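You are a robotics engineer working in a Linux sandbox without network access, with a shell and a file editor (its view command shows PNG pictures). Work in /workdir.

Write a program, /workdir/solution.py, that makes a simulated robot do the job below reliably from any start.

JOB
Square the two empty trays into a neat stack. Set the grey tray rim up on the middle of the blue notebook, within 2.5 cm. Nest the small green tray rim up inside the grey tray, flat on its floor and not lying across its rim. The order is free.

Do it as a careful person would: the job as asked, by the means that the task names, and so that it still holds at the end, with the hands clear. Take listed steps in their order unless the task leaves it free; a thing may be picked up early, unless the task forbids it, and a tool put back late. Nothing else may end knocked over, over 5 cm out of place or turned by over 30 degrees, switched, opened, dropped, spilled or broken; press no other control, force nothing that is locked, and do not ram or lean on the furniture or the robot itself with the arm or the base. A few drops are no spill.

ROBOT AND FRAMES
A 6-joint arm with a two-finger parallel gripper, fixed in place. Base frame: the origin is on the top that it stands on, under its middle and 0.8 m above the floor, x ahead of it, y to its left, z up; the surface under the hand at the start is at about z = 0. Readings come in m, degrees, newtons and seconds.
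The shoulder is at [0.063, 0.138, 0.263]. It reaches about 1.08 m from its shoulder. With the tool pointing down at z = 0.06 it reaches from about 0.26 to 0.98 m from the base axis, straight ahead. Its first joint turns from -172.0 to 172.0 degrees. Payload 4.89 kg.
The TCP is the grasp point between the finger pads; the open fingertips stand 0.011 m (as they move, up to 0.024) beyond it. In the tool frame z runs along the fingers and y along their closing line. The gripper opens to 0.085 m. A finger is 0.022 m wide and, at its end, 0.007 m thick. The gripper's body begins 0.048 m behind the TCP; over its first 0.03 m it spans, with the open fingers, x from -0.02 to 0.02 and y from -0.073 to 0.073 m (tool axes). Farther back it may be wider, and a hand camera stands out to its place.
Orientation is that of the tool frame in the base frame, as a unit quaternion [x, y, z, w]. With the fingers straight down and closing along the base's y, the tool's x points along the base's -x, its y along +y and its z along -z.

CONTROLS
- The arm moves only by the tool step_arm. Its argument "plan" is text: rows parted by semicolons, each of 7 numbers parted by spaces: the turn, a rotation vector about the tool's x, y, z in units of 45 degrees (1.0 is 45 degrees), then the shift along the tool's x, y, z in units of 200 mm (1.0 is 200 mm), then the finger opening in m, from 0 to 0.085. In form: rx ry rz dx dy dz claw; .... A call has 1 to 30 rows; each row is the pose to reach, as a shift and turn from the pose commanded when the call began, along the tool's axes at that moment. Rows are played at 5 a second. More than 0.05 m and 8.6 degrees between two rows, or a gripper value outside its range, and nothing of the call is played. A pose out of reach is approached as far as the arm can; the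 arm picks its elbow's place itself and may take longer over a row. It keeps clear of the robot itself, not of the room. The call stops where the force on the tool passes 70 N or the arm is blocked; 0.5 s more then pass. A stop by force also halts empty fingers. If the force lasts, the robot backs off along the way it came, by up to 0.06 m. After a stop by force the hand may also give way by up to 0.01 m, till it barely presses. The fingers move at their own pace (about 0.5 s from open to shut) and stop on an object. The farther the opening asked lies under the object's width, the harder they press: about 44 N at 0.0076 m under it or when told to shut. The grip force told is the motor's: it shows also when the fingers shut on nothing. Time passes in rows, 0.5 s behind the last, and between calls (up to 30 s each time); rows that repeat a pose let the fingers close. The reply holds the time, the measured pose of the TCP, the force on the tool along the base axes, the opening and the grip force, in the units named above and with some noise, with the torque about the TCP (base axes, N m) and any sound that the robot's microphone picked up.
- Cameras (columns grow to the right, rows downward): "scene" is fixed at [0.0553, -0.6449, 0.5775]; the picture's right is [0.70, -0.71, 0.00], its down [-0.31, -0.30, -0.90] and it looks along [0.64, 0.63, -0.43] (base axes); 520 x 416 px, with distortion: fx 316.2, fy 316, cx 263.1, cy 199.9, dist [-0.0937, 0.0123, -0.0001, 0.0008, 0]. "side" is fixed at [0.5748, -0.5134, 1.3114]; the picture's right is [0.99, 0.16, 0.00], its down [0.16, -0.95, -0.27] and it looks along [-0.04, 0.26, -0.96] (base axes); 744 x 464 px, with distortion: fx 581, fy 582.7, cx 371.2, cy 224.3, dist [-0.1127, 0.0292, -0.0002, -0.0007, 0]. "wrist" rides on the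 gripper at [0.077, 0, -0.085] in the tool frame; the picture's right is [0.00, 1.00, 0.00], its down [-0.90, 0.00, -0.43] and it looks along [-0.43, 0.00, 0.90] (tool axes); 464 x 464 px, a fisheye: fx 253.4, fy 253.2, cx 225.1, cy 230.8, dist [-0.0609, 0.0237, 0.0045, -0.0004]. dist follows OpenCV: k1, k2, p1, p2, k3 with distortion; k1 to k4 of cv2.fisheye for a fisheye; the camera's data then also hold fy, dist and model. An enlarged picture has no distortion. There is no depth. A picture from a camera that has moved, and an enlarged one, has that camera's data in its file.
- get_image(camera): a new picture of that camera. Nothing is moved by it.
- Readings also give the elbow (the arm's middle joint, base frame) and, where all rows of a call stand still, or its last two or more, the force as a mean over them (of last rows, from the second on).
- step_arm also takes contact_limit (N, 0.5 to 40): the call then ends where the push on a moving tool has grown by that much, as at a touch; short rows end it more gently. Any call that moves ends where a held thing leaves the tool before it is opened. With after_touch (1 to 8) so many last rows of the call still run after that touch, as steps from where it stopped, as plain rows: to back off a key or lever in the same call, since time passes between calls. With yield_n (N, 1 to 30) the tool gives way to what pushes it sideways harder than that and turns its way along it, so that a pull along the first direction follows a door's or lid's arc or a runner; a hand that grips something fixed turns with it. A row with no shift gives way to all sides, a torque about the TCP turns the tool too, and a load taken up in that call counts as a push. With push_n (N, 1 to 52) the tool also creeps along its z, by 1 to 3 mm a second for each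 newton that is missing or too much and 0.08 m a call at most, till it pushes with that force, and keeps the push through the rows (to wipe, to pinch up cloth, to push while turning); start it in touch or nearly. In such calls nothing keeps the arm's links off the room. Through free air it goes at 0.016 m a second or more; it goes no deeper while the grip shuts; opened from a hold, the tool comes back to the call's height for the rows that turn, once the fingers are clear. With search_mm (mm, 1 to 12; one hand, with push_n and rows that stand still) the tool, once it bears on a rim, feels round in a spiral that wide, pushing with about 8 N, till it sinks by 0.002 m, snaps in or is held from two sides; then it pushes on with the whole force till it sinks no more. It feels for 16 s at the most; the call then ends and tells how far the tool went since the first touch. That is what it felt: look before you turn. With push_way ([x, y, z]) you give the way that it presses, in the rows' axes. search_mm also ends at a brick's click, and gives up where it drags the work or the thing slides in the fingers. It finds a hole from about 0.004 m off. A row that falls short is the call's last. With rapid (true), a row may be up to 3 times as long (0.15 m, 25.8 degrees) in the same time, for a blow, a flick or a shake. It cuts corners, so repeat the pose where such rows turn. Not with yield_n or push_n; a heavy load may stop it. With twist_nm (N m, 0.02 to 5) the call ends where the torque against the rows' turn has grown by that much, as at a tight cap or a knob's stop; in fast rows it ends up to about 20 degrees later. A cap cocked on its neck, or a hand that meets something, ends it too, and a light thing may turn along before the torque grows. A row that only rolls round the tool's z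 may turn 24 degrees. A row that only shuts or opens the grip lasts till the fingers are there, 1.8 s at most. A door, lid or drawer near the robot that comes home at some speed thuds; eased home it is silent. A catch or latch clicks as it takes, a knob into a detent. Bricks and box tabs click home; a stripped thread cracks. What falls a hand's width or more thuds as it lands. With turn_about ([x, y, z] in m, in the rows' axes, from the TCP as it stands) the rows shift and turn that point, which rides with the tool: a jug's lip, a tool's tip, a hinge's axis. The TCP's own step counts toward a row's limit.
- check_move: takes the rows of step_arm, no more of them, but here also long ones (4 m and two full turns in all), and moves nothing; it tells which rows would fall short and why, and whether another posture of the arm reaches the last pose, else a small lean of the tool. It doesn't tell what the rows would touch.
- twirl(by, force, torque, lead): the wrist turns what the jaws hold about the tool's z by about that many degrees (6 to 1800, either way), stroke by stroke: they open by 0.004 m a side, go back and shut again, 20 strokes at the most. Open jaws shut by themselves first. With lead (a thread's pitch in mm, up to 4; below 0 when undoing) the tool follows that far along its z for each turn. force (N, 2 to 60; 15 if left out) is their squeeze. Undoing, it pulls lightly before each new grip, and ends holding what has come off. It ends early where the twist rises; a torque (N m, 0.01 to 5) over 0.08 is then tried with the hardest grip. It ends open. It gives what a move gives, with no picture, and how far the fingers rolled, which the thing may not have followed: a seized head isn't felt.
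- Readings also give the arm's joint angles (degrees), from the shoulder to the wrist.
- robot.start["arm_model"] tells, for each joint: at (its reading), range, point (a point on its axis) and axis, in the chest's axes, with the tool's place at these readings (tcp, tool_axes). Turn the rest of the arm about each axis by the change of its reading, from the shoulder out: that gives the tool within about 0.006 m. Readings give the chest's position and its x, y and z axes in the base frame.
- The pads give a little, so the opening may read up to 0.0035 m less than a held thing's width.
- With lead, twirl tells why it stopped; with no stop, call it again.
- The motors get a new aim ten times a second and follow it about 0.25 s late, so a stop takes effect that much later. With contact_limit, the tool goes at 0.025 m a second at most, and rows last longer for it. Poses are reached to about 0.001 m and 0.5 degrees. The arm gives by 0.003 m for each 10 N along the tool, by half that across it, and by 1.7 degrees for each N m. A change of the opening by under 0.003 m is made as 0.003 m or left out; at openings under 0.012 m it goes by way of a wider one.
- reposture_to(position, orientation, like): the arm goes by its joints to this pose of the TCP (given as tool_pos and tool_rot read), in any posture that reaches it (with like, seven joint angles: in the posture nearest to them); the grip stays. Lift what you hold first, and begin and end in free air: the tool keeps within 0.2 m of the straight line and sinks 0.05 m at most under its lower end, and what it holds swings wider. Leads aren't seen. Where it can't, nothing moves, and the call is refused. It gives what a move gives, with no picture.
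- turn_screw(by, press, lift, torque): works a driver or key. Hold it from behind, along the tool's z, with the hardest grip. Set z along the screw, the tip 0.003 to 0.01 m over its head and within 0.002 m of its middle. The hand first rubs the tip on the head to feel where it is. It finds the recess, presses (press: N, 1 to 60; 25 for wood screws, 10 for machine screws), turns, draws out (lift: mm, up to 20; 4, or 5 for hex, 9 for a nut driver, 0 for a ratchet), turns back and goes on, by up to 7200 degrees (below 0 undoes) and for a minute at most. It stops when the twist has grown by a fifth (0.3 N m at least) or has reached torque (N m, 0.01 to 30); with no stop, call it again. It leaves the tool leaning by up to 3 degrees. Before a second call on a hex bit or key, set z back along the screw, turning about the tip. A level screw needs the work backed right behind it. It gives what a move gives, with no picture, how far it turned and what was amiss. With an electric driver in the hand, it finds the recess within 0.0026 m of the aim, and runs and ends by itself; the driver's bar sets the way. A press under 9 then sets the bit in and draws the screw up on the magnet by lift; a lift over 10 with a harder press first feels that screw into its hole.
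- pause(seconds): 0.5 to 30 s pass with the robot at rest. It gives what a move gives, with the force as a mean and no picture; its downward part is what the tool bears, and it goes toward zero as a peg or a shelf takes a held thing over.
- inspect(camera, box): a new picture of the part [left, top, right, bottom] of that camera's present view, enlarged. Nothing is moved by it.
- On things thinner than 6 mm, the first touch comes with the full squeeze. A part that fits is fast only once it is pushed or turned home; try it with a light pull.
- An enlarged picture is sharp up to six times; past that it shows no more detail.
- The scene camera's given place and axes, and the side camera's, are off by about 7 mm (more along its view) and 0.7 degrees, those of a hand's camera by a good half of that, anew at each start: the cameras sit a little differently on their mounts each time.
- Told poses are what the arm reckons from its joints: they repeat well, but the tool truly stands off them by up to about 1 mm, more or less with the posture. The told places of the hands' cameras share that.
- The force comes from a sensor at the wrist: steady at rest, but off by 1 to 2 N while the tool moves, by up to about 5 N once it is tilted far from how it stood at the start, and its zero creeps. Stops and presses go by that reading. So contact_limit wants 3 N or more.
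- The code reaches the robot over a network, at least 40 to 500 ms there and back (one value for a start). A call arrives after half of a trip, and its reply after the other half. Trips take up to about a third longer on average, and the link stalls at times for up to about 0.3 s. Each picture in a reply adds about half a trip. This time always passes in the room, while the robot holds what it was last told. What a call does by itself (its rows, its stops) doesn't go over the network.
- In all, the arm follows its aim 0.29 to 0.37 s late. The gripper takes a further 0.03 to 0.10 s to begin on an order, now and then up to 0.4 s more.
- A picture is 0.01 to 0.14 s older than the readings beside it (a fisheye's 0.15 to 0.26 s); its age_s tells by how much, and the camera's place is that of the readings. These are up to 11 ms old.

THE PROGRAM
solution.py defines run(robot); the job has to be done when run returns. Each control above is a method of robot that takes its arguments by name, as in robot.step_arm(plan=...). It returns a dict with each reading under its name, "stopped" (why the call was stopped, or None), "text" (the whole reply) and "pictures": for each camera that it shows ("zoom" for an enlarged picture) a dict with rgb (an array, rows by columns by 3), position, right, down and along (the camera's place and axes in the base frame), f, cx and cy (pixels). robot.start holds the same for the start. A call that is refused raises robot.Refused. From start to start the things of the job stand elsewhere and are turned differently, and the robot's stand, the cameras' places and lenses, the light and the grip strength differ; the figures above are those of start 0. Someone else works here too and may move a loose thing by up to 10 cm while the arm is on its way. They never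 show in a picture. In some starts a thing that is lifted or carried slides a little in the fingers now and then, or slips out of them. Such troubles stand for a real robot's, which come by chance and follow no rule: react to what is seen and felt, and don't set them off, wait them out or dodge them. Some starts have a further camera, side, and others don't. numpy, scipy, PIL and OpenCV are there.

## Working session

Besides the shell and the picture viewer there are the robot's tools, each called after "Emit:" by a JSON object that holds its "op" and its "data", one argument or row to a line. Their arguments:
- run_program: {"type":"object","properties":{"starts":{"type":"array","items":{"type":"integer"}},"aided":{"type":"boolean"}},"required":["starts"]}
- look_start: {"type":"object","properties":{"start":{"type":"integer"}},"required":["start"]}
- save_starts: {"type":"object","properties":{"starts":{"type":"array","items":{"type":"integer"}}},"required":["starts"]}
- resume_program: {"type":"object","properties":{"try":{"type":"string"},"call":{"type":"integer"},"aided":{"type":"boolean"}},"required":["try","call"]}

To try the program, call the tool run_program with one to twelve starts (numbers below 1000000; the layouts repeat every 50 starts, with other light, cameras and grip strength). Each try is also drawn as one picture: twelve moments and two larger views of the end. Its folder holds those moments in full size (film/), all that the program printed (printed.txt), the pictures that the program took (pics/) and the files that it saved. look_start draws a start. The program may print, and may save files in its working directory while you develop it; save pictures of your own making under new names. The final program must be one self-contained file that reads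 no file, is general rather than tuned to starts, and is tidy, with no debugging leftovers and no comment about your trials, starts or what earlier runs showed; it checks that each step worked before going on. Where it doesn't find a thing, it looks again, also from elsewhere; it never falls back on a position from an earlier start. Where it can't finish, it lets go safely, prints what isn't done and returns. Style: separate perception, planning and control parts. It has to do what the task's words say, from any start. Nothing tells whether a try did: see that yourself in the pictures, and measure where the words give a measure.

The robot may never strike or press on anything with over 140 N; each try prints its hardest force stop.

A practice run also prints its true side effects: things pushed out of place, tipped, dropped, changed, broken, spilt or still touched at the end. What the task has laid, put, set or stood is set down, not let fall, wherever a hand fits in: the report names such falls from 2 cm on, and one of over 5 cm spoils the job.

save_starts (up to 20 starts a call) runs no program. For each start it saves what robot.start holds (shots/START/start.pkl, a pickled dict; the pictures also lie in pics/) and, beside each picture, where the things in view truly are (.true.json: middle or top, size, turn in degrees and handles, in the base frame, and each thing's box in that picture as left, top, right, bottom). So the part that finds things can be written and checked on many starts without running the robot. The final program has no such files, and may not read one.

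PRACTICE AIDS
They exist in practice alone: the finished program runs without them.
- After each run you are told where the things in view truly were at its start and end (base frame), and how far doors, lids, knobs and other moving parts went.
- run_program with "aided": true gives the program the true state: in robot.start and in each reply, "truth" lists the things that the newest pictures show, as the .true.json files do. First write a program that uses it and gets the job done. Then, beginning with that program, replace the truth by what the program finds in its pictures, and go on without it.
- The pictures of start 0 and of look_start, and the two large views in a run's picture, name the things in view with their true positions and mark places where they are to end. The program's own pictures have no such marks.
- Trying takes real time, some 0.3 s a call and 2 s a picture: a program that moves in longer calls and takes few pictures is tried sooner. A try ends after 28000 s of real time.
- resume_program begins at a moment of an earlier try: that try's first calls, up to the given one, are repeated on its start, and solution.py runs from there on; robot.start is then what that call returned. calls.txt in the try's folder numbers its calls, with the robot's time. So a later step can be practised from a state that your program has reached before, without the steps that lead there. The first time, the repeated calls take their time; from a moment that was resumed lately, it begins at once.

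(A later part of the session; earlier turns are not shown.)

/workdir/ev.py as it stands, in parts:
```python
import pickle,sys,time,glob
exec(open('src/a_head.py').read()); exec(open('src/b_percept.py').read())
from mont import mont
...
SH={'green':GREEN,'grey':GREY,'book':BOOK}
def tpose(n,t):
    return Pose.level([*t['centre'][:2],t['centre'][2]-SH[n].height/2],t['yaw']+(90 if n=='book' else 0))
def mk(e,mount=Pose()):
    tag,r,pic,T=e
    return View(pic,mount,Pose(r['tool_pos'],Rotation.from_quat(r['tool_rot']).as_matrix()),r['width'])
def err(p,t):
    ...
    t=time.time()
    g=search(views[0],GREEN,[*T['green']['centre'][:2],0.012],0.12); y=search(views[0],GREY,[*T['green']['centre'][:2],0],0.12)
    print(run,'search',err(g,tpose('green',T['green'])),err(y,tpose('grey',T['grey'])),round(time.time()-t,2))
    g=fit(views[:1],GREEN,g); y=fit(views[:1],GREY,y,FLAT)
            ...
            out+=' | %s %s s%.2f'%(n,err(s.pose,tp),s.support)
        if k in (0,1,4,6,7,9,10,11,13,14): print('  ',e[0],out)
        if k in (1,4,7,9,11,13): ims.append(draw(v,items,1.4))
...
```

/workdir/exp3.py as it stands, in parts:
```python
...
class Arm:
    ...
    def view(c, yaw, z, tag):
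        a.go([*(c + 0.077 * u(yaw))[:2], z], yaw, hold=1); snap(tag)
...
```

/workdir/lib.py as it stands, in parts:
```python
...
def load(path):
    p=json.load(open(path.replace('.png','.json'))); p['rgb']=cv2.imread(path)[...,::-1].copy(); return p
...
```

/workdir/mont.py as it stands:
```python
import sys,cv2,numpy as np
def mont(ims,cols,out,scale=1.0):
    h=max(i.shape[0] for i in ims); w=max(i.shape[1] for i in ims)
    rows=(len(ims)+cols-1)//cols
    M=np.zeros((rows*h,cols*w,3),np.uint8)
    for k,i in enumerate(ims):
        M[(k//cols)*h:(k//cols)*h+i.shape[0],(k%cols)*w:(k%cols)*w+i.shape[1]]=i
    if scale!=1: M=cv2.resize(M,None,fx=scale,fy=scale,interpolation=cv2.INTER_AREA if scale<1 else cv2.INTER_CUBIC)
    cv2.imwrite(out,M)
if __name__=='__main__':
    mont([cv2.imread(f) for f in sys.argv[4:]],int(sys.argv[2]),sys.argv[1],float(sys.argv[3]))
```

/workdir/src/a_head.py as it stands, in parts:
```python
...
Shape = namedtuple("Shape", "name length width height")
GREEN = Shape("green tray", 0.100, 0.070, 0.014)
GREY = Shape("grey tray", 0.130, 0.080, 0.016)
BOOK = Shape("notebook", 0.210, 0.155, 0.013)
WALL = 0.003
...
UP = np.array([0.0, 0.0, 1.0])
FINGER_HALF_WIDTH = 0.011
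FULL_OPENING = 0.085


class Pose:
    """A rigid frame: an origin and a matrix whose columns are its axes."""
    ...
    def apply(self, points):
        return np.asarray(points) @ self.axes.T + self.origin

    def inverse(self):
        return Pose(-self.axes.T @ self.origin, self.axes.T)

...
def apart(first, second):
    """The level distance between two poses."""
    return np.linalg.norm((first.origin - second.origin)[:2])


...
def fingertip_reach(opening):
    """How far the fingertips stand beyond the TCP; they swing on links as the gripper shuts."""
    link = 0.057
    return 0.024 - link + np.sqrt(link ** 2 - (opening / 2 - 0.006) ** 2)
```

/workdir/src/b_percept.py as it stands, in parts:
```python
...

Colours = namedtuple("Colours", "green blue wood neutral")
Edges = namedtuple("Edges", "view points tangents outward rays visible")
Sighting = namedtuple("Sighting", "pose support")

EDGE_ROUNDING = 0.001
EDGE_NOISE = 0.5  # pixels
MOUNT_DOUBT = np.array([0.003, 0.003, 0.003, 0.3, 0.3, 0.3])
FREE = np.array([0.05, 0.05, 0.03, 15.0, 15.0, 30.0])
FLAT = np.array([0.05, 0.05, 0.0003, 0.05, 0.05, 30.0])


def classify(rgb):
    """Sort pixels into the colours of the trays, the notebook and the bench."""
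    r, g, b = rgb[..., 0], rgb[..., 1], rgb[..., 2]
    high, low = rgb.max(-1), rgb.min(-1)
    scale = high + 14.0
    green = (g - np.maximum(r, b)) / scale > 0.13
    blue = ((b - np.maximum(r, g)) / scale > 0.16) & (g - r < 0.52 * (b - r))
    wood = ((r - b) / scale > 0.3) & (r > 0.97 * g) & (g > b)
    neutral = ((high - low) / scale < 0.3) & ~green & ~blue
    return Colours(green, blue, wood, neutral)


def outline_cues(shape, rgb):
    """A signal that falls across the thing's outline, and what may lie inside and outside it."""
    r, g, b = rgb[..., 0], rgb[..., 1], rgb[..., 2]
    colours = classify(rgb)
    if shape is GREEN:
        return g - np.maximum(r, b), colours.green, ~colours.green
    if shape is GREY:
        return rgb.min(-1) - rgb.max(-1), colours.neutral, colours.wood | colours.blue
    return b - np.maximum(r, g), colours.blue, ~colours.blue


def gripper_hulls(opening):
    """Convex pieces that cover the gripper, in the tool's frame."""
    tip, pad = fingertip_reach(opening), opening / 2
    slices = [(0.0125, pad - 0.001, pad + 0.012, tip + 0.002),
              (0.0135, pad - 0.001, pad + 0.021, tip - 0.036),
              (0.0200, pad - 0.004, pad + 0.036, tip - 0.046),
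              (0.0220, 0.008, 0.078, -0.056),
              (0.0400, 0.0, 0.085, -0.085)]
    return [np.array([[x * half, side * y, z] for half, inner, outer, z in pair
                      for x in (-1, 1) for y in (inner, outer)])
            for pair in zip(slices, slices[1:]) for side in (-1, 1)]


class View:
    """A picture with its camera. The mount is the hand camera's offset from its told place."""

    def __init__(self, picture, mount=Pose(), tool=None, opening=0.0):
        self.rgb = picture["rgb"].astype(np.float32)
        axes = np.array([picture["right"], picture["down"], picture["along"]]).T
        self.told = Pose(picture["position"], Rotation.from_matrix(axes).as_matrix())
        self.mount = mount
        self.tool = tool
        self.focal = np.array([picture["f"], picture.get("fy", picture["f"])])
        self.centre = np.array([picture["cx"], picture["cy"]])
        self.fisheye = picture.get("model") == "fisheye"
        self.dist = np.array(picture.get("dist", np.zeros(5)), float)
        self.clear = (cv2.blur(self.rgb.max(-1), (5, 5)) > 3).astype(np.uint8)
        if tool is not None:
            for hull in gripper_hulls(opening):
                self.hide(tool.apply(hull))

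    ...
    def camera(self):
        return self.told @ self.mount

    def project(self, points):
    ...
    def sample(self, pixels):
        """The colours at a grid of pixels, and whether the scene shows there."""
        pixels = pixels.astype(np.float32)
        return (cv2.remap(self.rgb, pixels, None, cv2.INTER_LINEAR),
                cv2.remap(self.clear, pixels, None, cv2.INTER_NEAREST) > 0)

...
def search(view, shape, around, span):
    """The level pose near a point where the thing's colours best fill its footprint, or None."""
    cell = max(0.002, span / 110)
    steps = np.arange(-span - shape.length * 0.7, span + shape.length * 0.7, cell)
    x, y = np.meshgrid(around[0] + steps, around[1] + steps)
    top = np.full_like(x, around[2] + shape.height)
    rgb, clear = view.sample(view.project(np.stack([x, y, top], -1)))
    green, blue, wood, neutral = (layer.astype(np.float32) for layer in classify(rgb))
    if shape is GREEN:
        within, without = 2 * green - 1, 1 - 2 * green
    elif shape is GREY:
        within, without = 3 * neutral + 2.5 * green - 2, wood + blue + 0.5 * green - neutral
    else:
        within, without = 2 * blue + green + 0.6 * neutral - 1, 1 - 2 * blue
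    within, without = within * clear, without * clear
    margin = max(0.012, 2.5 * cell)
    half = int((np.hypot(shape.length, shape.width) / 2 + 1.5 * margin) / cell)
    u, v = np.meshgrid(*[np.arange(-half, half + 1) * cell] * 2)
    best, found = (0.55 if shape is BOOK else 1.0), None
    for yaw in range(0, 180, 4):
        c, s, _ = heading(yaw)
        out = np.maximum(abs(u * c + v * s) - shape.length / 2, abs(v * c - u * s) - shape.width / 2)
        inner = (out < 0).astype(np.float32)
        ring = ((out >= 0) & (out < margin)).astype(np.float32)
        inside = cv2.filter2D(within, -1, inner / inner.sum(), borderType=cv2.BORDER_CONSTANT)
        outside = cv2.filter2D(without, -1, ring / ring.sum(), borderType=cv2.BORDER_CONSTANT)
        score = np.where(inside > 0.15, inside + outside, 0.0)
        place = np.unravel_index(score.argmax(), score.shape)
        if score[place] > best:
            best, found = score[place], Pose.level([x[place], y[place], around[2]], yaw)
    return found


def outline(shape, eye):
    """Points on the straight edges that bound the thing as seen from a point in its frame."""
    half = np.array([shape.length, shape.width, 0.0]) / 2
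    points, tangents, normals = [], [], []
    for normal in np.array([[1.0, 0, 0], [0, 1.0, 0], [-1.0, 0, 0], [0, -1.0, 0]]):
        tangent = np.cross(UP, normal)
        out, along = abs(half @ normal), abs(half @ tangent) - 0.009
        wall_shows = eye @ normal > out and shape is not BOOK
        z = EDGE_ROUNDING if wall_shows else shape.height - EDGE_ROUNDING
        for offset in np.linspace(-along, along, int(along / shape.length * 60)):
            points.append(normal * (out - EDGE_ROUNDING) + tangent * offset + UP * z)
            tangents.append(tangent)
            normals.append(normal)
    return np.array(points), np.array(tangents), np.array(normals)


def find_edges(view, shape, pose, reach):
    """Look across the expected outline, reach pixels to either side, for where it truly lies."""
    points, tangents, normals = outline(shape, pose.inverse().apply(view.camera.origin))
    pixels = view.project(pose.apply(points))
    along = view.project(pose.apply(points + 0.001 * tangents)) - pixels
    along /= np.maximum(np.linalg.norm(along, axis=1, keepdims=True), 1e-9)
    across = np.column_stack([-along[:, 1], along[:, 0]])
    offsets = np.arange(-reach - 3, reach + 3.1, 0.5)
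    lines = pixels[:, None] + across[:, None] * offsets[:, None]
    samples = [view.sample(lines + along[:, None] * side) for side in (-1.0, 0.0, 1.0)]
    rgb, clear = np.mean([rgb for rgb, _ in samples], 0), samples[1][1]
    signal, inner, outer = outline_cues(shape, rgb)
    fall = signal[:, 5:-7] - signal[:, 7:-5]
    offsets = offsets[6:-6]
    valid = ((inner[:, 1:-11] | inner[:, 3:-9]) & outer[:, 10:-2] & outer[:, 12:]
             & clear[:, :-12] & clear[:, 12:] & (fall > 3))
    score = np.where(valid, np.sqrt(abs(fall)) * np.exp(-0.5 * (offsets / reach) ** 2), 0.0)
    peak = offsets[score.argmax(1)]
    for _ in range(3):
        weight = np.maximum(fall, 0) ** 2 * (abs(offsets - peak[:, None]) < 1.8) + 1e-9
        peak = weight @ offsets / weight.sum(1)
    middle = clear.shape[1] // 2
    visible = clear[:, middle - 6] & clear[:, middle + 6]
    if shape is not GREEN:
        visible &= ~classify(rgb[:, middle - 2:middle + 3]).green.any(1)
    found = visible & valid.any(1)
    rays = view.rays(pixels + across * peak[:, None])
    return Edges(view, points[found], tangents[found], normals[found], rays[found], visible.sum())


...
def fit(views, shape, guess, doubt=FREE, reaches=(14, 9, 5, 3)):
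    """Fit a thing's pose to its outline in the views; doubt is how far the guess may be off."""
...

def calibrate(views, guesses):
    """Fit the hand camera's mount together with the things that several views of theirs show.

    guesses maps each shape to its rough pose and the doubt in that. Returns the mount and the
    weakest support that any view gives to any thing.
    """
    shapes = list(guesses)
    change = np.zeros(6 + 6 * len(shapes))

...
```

```bash
cd /workdir; python3 - <<'E'
s=open('src/a_head.py').read()
s=s.replace('BOOK = Shape("notebook", 0.210, 0.155, 0.013)','BOOK = Shape("notebook", 0.210, 0.149, 0.013)')
s=s.replace('''FINGER_HALF_WIDTH = 0.011
FULL_OPENING = 0.085
''','''
# The hand's frame lies at the TCP, with y along the closing line and z up the fingers.
HAND_TO_TOOL = np.diag([-1.0, 1.0, -1.0])
CAMERA_ON_HAND = np.array([-0.077, 0.0, 0.085])
FINGER_HALF_WIDTH = 0.011
FULL_OPENING = 0.085
''')
open('src/a_head.py','w').write(s)
s=open('src/b_percept.py').read()
s=s.replace('''Colours = namedtuple("Colours", "green blue wood neutral")
Edges = namedtuple("Edges", "view points tangents outward rays visible")
Sighting = namedtuple("Sighting", "pose support")

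EDGE_ROUNDING = 0.001
''','''Colours = namedtuple("Colours", "green blue wood grey pale")
Edges = namedtuple("Edges", "view points tangents rays visible")
Sighting = namedtuple("Sighting", "pose support")

EDGE_ROUNDING = 0.001
FOOT_INSET = 0.0012
''')
a=s.index('def classify'); b=s.index('class View')
s=s[:a]+'''def classify(rgb):
    """Sort pixels into the colours of the things, the bench's wood, and pale floor or glare."""
    r, g, b = rgb[..., 0], rgb[..., 1], rgb[..., 2]
    high, low = rgb.max(-1), rgb.min(-1)
    scale = high + 14.0
    green = (g - np.maximum(r, b)) / scale > 0.13
    blue = (b - np.maximum(r, g)) / scale > np.interp(high, (130, 200), (0.16, 0.07))
    blue &= g - r < 0.52 * (b - r)
    wood = ((r - b) / scale > 0.3) & (r > 0.97 * g) & (g > b)
    plain = ((high - low) / scale < 0.3) & ~green & ~blue
    return Colours(green, blue, wood, plain & (high <= 190), plain & (high > 190))


def outline_cues(shape, rgb):
    """A signal that falls across the thing's outline, and what may lie inside and outside it."""
    r, g, b = rgb[..., 0], rgb[..., 1], rgb[..., 2]
    colours = classify(rgb)
    if shape is GREEN:
        return g - np.maximum(r, b), colours.green, ~colours.green
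    if shape is BOOK:
        return b - np.maximum(r, g), colours.blue, ~colours.blue
    high, low = rgb.max(-1), rgb.min(-1)
    tinted = colours.wood & (high - low < 0.42 * high) & (high < 160)
    return (np.minimum(low, 150.0) - high, colours.grey | tinted,
            (colours.wood & ~tinted) | colours.blue | colours.pale)


def gripper_hulls(opening):
    """Convex pieces that cover the gripper, in the hand's frame."""
    tip, pad = -fingertip_reach(opening), opening / 2
    sections = [(0.0125, pad - 0.001, pad + 0.011, tip - 0.001),
                (0.0135, pad - 0.001, pad + 0.019, tip + 0.036),
                (0.0150, pad - 0.003, pad + 0.033, tip + 0.044),
                (0.0200, 0.0, 0.052 + pad / 2, 0.068),
                (0.0400, 0.0, 0.060, 0.088)]
    hulls = [np.array([[x * half, side * y, z] for half, inner, outer, z in pair
                       for x in (-1, 1) for y in (inner, outer)])
             for pair in zip(sections, sections[1:]) for side in (-1, 1)]
    return hulls + [np.array(list(product((-0.02, 0.02), (-0.03, 0.03), (0.045, 0.088))))]


'''+s[b:]
s=s.replace('mount=Pose(), tool=None, opening=0.0','mount=Pose(), hand=None, opening=0.0').replace('        self.tool = tool\n','').replace('if tool is not None','if hand is not None').replace('tool.apply(hull)','hand.apply(hull)')
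s=s.replace('''    """The level pose near a point where the thing's colours best fill its footprint, or None."""''','''    """The level pose near a point where the thing's colours best fill its footprint, or None.

    The footprint scores for the thing's colours inside it and for other colours around it.
    """''')
s=s.replace('green, blue, wood, neutral = (layer','green, blue, wood, grey, pale = (layer')
s=s.replace('3 * neutral + 2.5 * green - 2, wood + blue + 0.5 * green - neutral','3 * grey + 2.5 * green - 2, wood + blue + 0.5 * green - grey')
s=s.replace('2 * blue + green + 0.6 * neutral - 1, 1 - 2 * blue','2 * blue + green + pale + 0.6 * grey - 1, 1 - 2 * blue')
s=s.replace('''    return found


def outline''','''    return found and Sighting(found, best / 2)


def outline''')
a=s.index('def outline(shape'); b=s.index('    pixels = view.project(pose.apply(points))')
s=s[:a]+'''def outline(shape, eye):
    """Points on the straight edges that bound the thing as seen from a point in its frame."""
    half = np.array([shape.length, shape.width, 0.0]) / 2
    points, tangents = [], []
    for normal in np.array([[1.0, 0, 0], [0, 1.0, 0], [-1.0, 0, 0], [0, -1.0, 0]]):
        tangent = np.cross(UP, normal)
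        out, along = abs(half @ normal) - EDGE_ROUNDING, abs(half @ tangent) - 0.009
        rim = normal * out + UP * (shape.height - EDGE_ROUNDING)
        foot = normal * (out - FOOT_INSET) + UP * EDGE_ROUNDING
        wall_shows = shape is not BOOK and np.cross(tangent, rim - foot) @ (eye - rim) > 0
        for offset in np.linspace(-along, along, int(along / shape.length * 60)):
            points.append((foot if wall_shows else rim) + tangent * offset)
            tangents.append(tangent)
    return np.array(points), np.array(tangents)


def find_edges(view, shape, pose, reach):
    """Look across the expected outline, reach pixels to either side, for where it truly lies."""
    points, tangents = outline(shape, pose.inverse().apply(view.camera.origin))
'''+s[b:]
s=s.replace('tangents[found], normals[found], rays','tangents[found], rays')
s=s.replace('''def calibrate(views''','''def fit_resting(views, shape, guess):
    """Fit a thing that lies still; if it is nearly level, it is level."""
    if shape is BOOK:
        return fit(views, shape, guess, FLAT)
    free = fit(views, shape, guess)
    if free.pose.tilt > 2.5:
        return free
    level = Pose.level(free.pose.origin, free.pose.yaw)
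    return fit(views, shape, level, LEVEL, reaches=(4, 3))


def clutter_points(view, around, things):
    """Places on the bench near a point that show anything but bare wood, floor or the things."""
    steps = np.arange(-0.3, 0.3, 0.01)
    x, y = np.meshgrid(around[0] + steps, around[1] + steps)
    places = np.stack([x, y, np.zeros_like(x)], -1)
    rgb, clear = view.sample(view.project(places))
    colours = classify(rgb)
    floor = colours.pale | (colours.grey & (rgb.max(-1) > 110))
    taken = clear & ~(colours.wood | colours.blue | floor)
    for pose in things:
        taken &= np.linalg.norm(places[..., :2] - pose.origin[:2], axis=-1) > 0.085
    return places[taken][:, :2]


def calibrate(views''')
s=s.replace('''FLAT = np.array(''','''LEVEL = np.array([0.05, 0.05, 0.03, 0.05, 0.05, 30.0])
FLAT = np.array(''')
s=s.replace('''EDGE_NOISE = 0.5  # pixels
MOUNT''','''EDGE_NOISE = 0.5  # pixels

# How far a guessed pose may be off: along its x, y and z, then about them.
MOUNT''')
open('src/b_percept.py','w').write(s)
s=open('ev.py').read()
s=s.replace("Rotation.from_quat(r['tool_rot']).as_matrix())","Rotation.from_quat(r['tool_rot']).as_matrix()@HAND_TO_TOOL)").replace(",0.12); y=",",0.12).pose; y=").replace("0],0.12)\n","0],0.12).pose\n")
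s=s.replace("if k in (0,1,4,6,7,9,10,11,13,14)","if k in (4,6,7,10,11,13,14)")
open('ev.py','w').write(s)
E
python3 ev.py 006_start1 006_start2 006_start3 006_start4 | cut -c1-190
cat > t3.py <<'E'
from ev import *
import json
worst={}
for i in range(30):
    s=pickle.load(open(f'shots/{i}/start.pkl','rb')); T={}
    for c in s['pictures']: T.update({t['name']:t for t in json.load(open(f'shots/{i}/pics/000_{c}.true.json'))['things']})
    o=''
    for c in s['pictures']:
        v=View(s['pictures'][c],Pose(),Pose(s['tool_pos']) if c=='wrist' else None,0.085)
        for n,t in (('green',T['green pass tray']),('book',T['notebook'])):
            r=search(v,SH[n],[0.45,0,0.012 if n=='green' else 0],0.6)
            d=r and apart(r.pose,tpose(n,t))*1000
            if not r or d>22 or r.support<0.7: o+=f'  {c} {n} '+('none' if not r else '%.0fmm s%.2f'%(d,r.support))
    if o: print(i,o)
E
python3 t3.py
```

```text
006_start1 search [ 1.62 -2.32 -4.  ] yaw 2.00 tilt 0.0 [ 0.68 -1.88  0.  ] yaw 2.00 tilt 0.0 0.58
  mount [ 0.88 -1.56 -4.25] [-0.12 -0.24 -0.12] 0.9743589743589743 0.96
   pre  | green [ 0.55 -0.28 -0.91] yaw 0.08 tilt 1.0 s0.98 | grey [ 1.13 -0.74 -0.23] yaw 0.31 tilt 0.0 s1.00
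   hover  | green [ 0.37 -2.75 -3.34] yaw -0.75 tilt 3.2 s1.00 | grey [ 1.15 -0.24 -0.13] yaw 0.78 tilt 0.0 s1.00
   hover  | green [-0.18 -2.17 -4.78] yaw -0.96 tilt 3.9 s1.00 | grey [ 1.03 -0.13 -0.14] yaw 0.51 tilt 0.0 s1.00
   book  | book [-0.31 -3.27 -0.66] yaw 0.00 tilt 0.0 s1.00
   pre  | green [-0.18 -0.7  -0.39] yaw -0.11 tilt 0.5 s1.00 | grey [ 0.86 -0.88 -0.34] yaw 0.04 tilt 0.0 s1.00
   hover  | green [-0.52 -0.45 -0.98] yaw -0.59 tilt 3.5 s0.88 | grey [ 2.78 -0.79 -0.14] yaw -0.09 tilt 3.8 s0.75 | book [-0.47 -3.74 -0.88] yaw 0.03 tilt 0.0 s0.92
   final  | green [-0.32  0.5  -0.53] yaw -0.05 tilt 0.4 s1.00 | grey [3.89 1.21 5.24] yaw 0.06 tilt 1.6 s0.69 | book [ 0.33 -3.13 -1.39] yaw 0.06 tilt 0.0 s0.88
006_start2 search [-3.94  0.69 -4.  ] yaw 2.00 tilt 0.0 [-1.37  3.76  0.  ] yaw -2.00 tilt 0.0 0.42
  mount [2.24 0.18 2.04] [-0.12  0.1   0.02] 0.9871794871794872 0.74
   pre  | green [-1.88  0.75  0.07] yaw -0.48 tilt 0.8 s1.00 | grey [0.69 2.15 0.35] yaw -0.26 tilt 0.0 s1.00
   hover  | green [-1.33 -1.56 -2.13] yaw -1.13 tilt 2.8 s1.00 | grey [-0.15  1.07  0.03] yaw -0.19 tilt 0.0 s1.00
   hover  | green [-1.4  -1.72 -3.76] yaw -1.19 tilt 3.7 s0.90 | grey [ 0.08  0.92 -0.01] yaw 0.19 tilt 0.0 s0.97
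   book  | book [ 0.26 -4.62 -0.29] yaw -0.89 tilt 0.0 s1.00
   pre  | green [0.91 1.93 1.09] yaw -0.38 tilt 0.5 s1.00 | grey [1.06 1.4  0.88] yaw -0.33 tilt 0.0 s1.00
   hover  | green [-1.24  2.3  -0.2 ] yaw -0.70 tilt 1.2 s0.74 | grey [0.26 1.63 0.66] yaw -0.44 tilt 4.4 s0.83 | book [ 0.52 -4.69 -0.45] yaw -0.86 tilt 0.0 s1.00
   final  | green [-0.98  1.25  1.11] yaw -0.42 tilt 0.4 s1.00 | grey [-0.76  1.58  1.56] yaw -0.27 tilt 0.1 s1.00 | book [ 0.38 -4.23  0.12] yaw 0.10 tilt 0.0 s1.00
006_start3 search [-3.59  2.66 -4.  ] yaw 2.00 tilt 0.0 [2.39 5.13 0.  ] yaw 2.00 tilt 0.0 0.43
  mount [-3.31  2.45 -0.05] [-0.49  0.47  0.28] 0.9743589743589743 0.82
   pre  | green [-0.29 -0.93 -1.22] yaw 0.13 tilt 1.5 s0.98 | grey [ 0.23 -0.28 -0.26] yaw 0.24 tilt 0.0 s1.00
   hover  | green [-1.11 -1.91 -4.49] yaw -0.79 tilt 4.1 s1.00 | grey [ 0.19 -0.29 -0.14] yaw 1.30 tilt 0.0 s0.94
   hover  | green [-0.94 -2.19 -3.79] yaw -0.77 tilt 3.7 s1.00 | grey [ 0.11 -0.13 -0.15] yaw 0.79 tilt 0.0 s1.00
   book  | book [-0.65 -2.77 -0.44] yaw 0.15 tilt 0.0 s1.00
   pre  | green [-0.57  0.18  0.47] yaw 0.39 tilt 1.0 s1.00 | grey [ 0.59 -0.21  0.11] yaw 0.29 tilt 0.0 s1.00
   hover  | green [-0.17  0.35 -0.45] yaw 0.01 tilt 0.3 s0.86 | grey [0.47 0.03 0.55] yaw 0.17 tilt 0.9 s0.98 | book [-0.1  -2.91 -0.58] yaw 0.42 tilt 0.0 s1.00
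   final  | green [0.01 0.85 0.8 ] yaw 0.27 tilt 0.5 s0.99 | grey [-0.8   0.21  0.85] yaw 0.21 tilt 0.3 s0.95 | book [-0.36 -2.46 -0.46] yaw 0.14 tilt 0.0 s1.00
006_start4 search [ 4.29  1.28 -4.  ] yaw 2.00 tilt 0.0 [ 3.25 -3.07  0.  ] yaw 2.00 tilt 0.0 0.38
  mount [-1.93  0.01 -1.12] [ 0.37 -0.13 -0.08] 1.0 0.69
   pre  | green [ 0.93 -0.07 -1.29] yaw -0.11 tilt 0.7 s0.98 | grey [ 1.65 -0.9  -0.46] yaw 0.17 tilt 0.0 s1.00
   hover  | green [ 0.02 -2.22 -3.01] yaw -0.47 tilt 2.1 s0.98 | grey [ 0.95 -0.34 -0.13] yaw 0.28 tilt 0.0 s0.97
   hover  | green [ 0.23 -3.1  -4.64] yaw -0.78 tilt 3.6 s0.94 | grey [ 0.87 -0.44 -0.15] yaw 0.38 tilt 0.0 s1.00
   book  | book [ 1.28 -3.46 -0.26] yaw -0.29 tilt 0.0 s1.00
   pre  | green [ 1.22 -1.39 -0.78] yaw 0.33 tilt 0.3 s1.00 | grey [ 1.75 -0.64 -0.69] yaw 0.20 tilt 0.0 s1.00
   hover  | green [ 0.75 -0.97 -0.91] yaw 0.06 tilt 0.5 s0.93 | grey [ 1.5  -1.26  0.18] yaw -0.09 tilt 1.4 s0.97 | book [ 0.37 -3.95 -0.78] yaw -0.25 tilt 0.0 s1.00
   final  | green [ 1.64 -0.46  0.33] yaw 0.08 tilt 0.1 s1.00 | grey [ 1.04 -0.75  1.18] yaw -0.07 tilt 0.4 s1.00 | book [ 1.82 -3.94 -0.55] yaw -0.32 tilt 0.0 s1.00
0   scene green 24mm s0.71  scene book 43mm s0.80  wrist green 16mm s0.69
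1   wrist book 12mm s0.69
3   wrist green 692mm s0.57
4   wrist book 9mm s0.57
5   wrist book 6mm s0.62
6   wrist green none  wrist book 10mm s0.60
8   scene book 27mm s0.86  wrist book 61mm s0.44
10   wrist green none  wrist book 26mm s0.34  side green 803mm s0.90
15   wrist book 15mm s0.55
16   wrist green 3mm s0.69
17   wrist book none
18   wrist book 3mm s0.70
24   wrist green 12mm s0.65
26   wrist book 9mm s0.68
27   wrist green none  wrist book 8mm s0.61
28   wrist book none
29   wrist book 7mm s0.61
```

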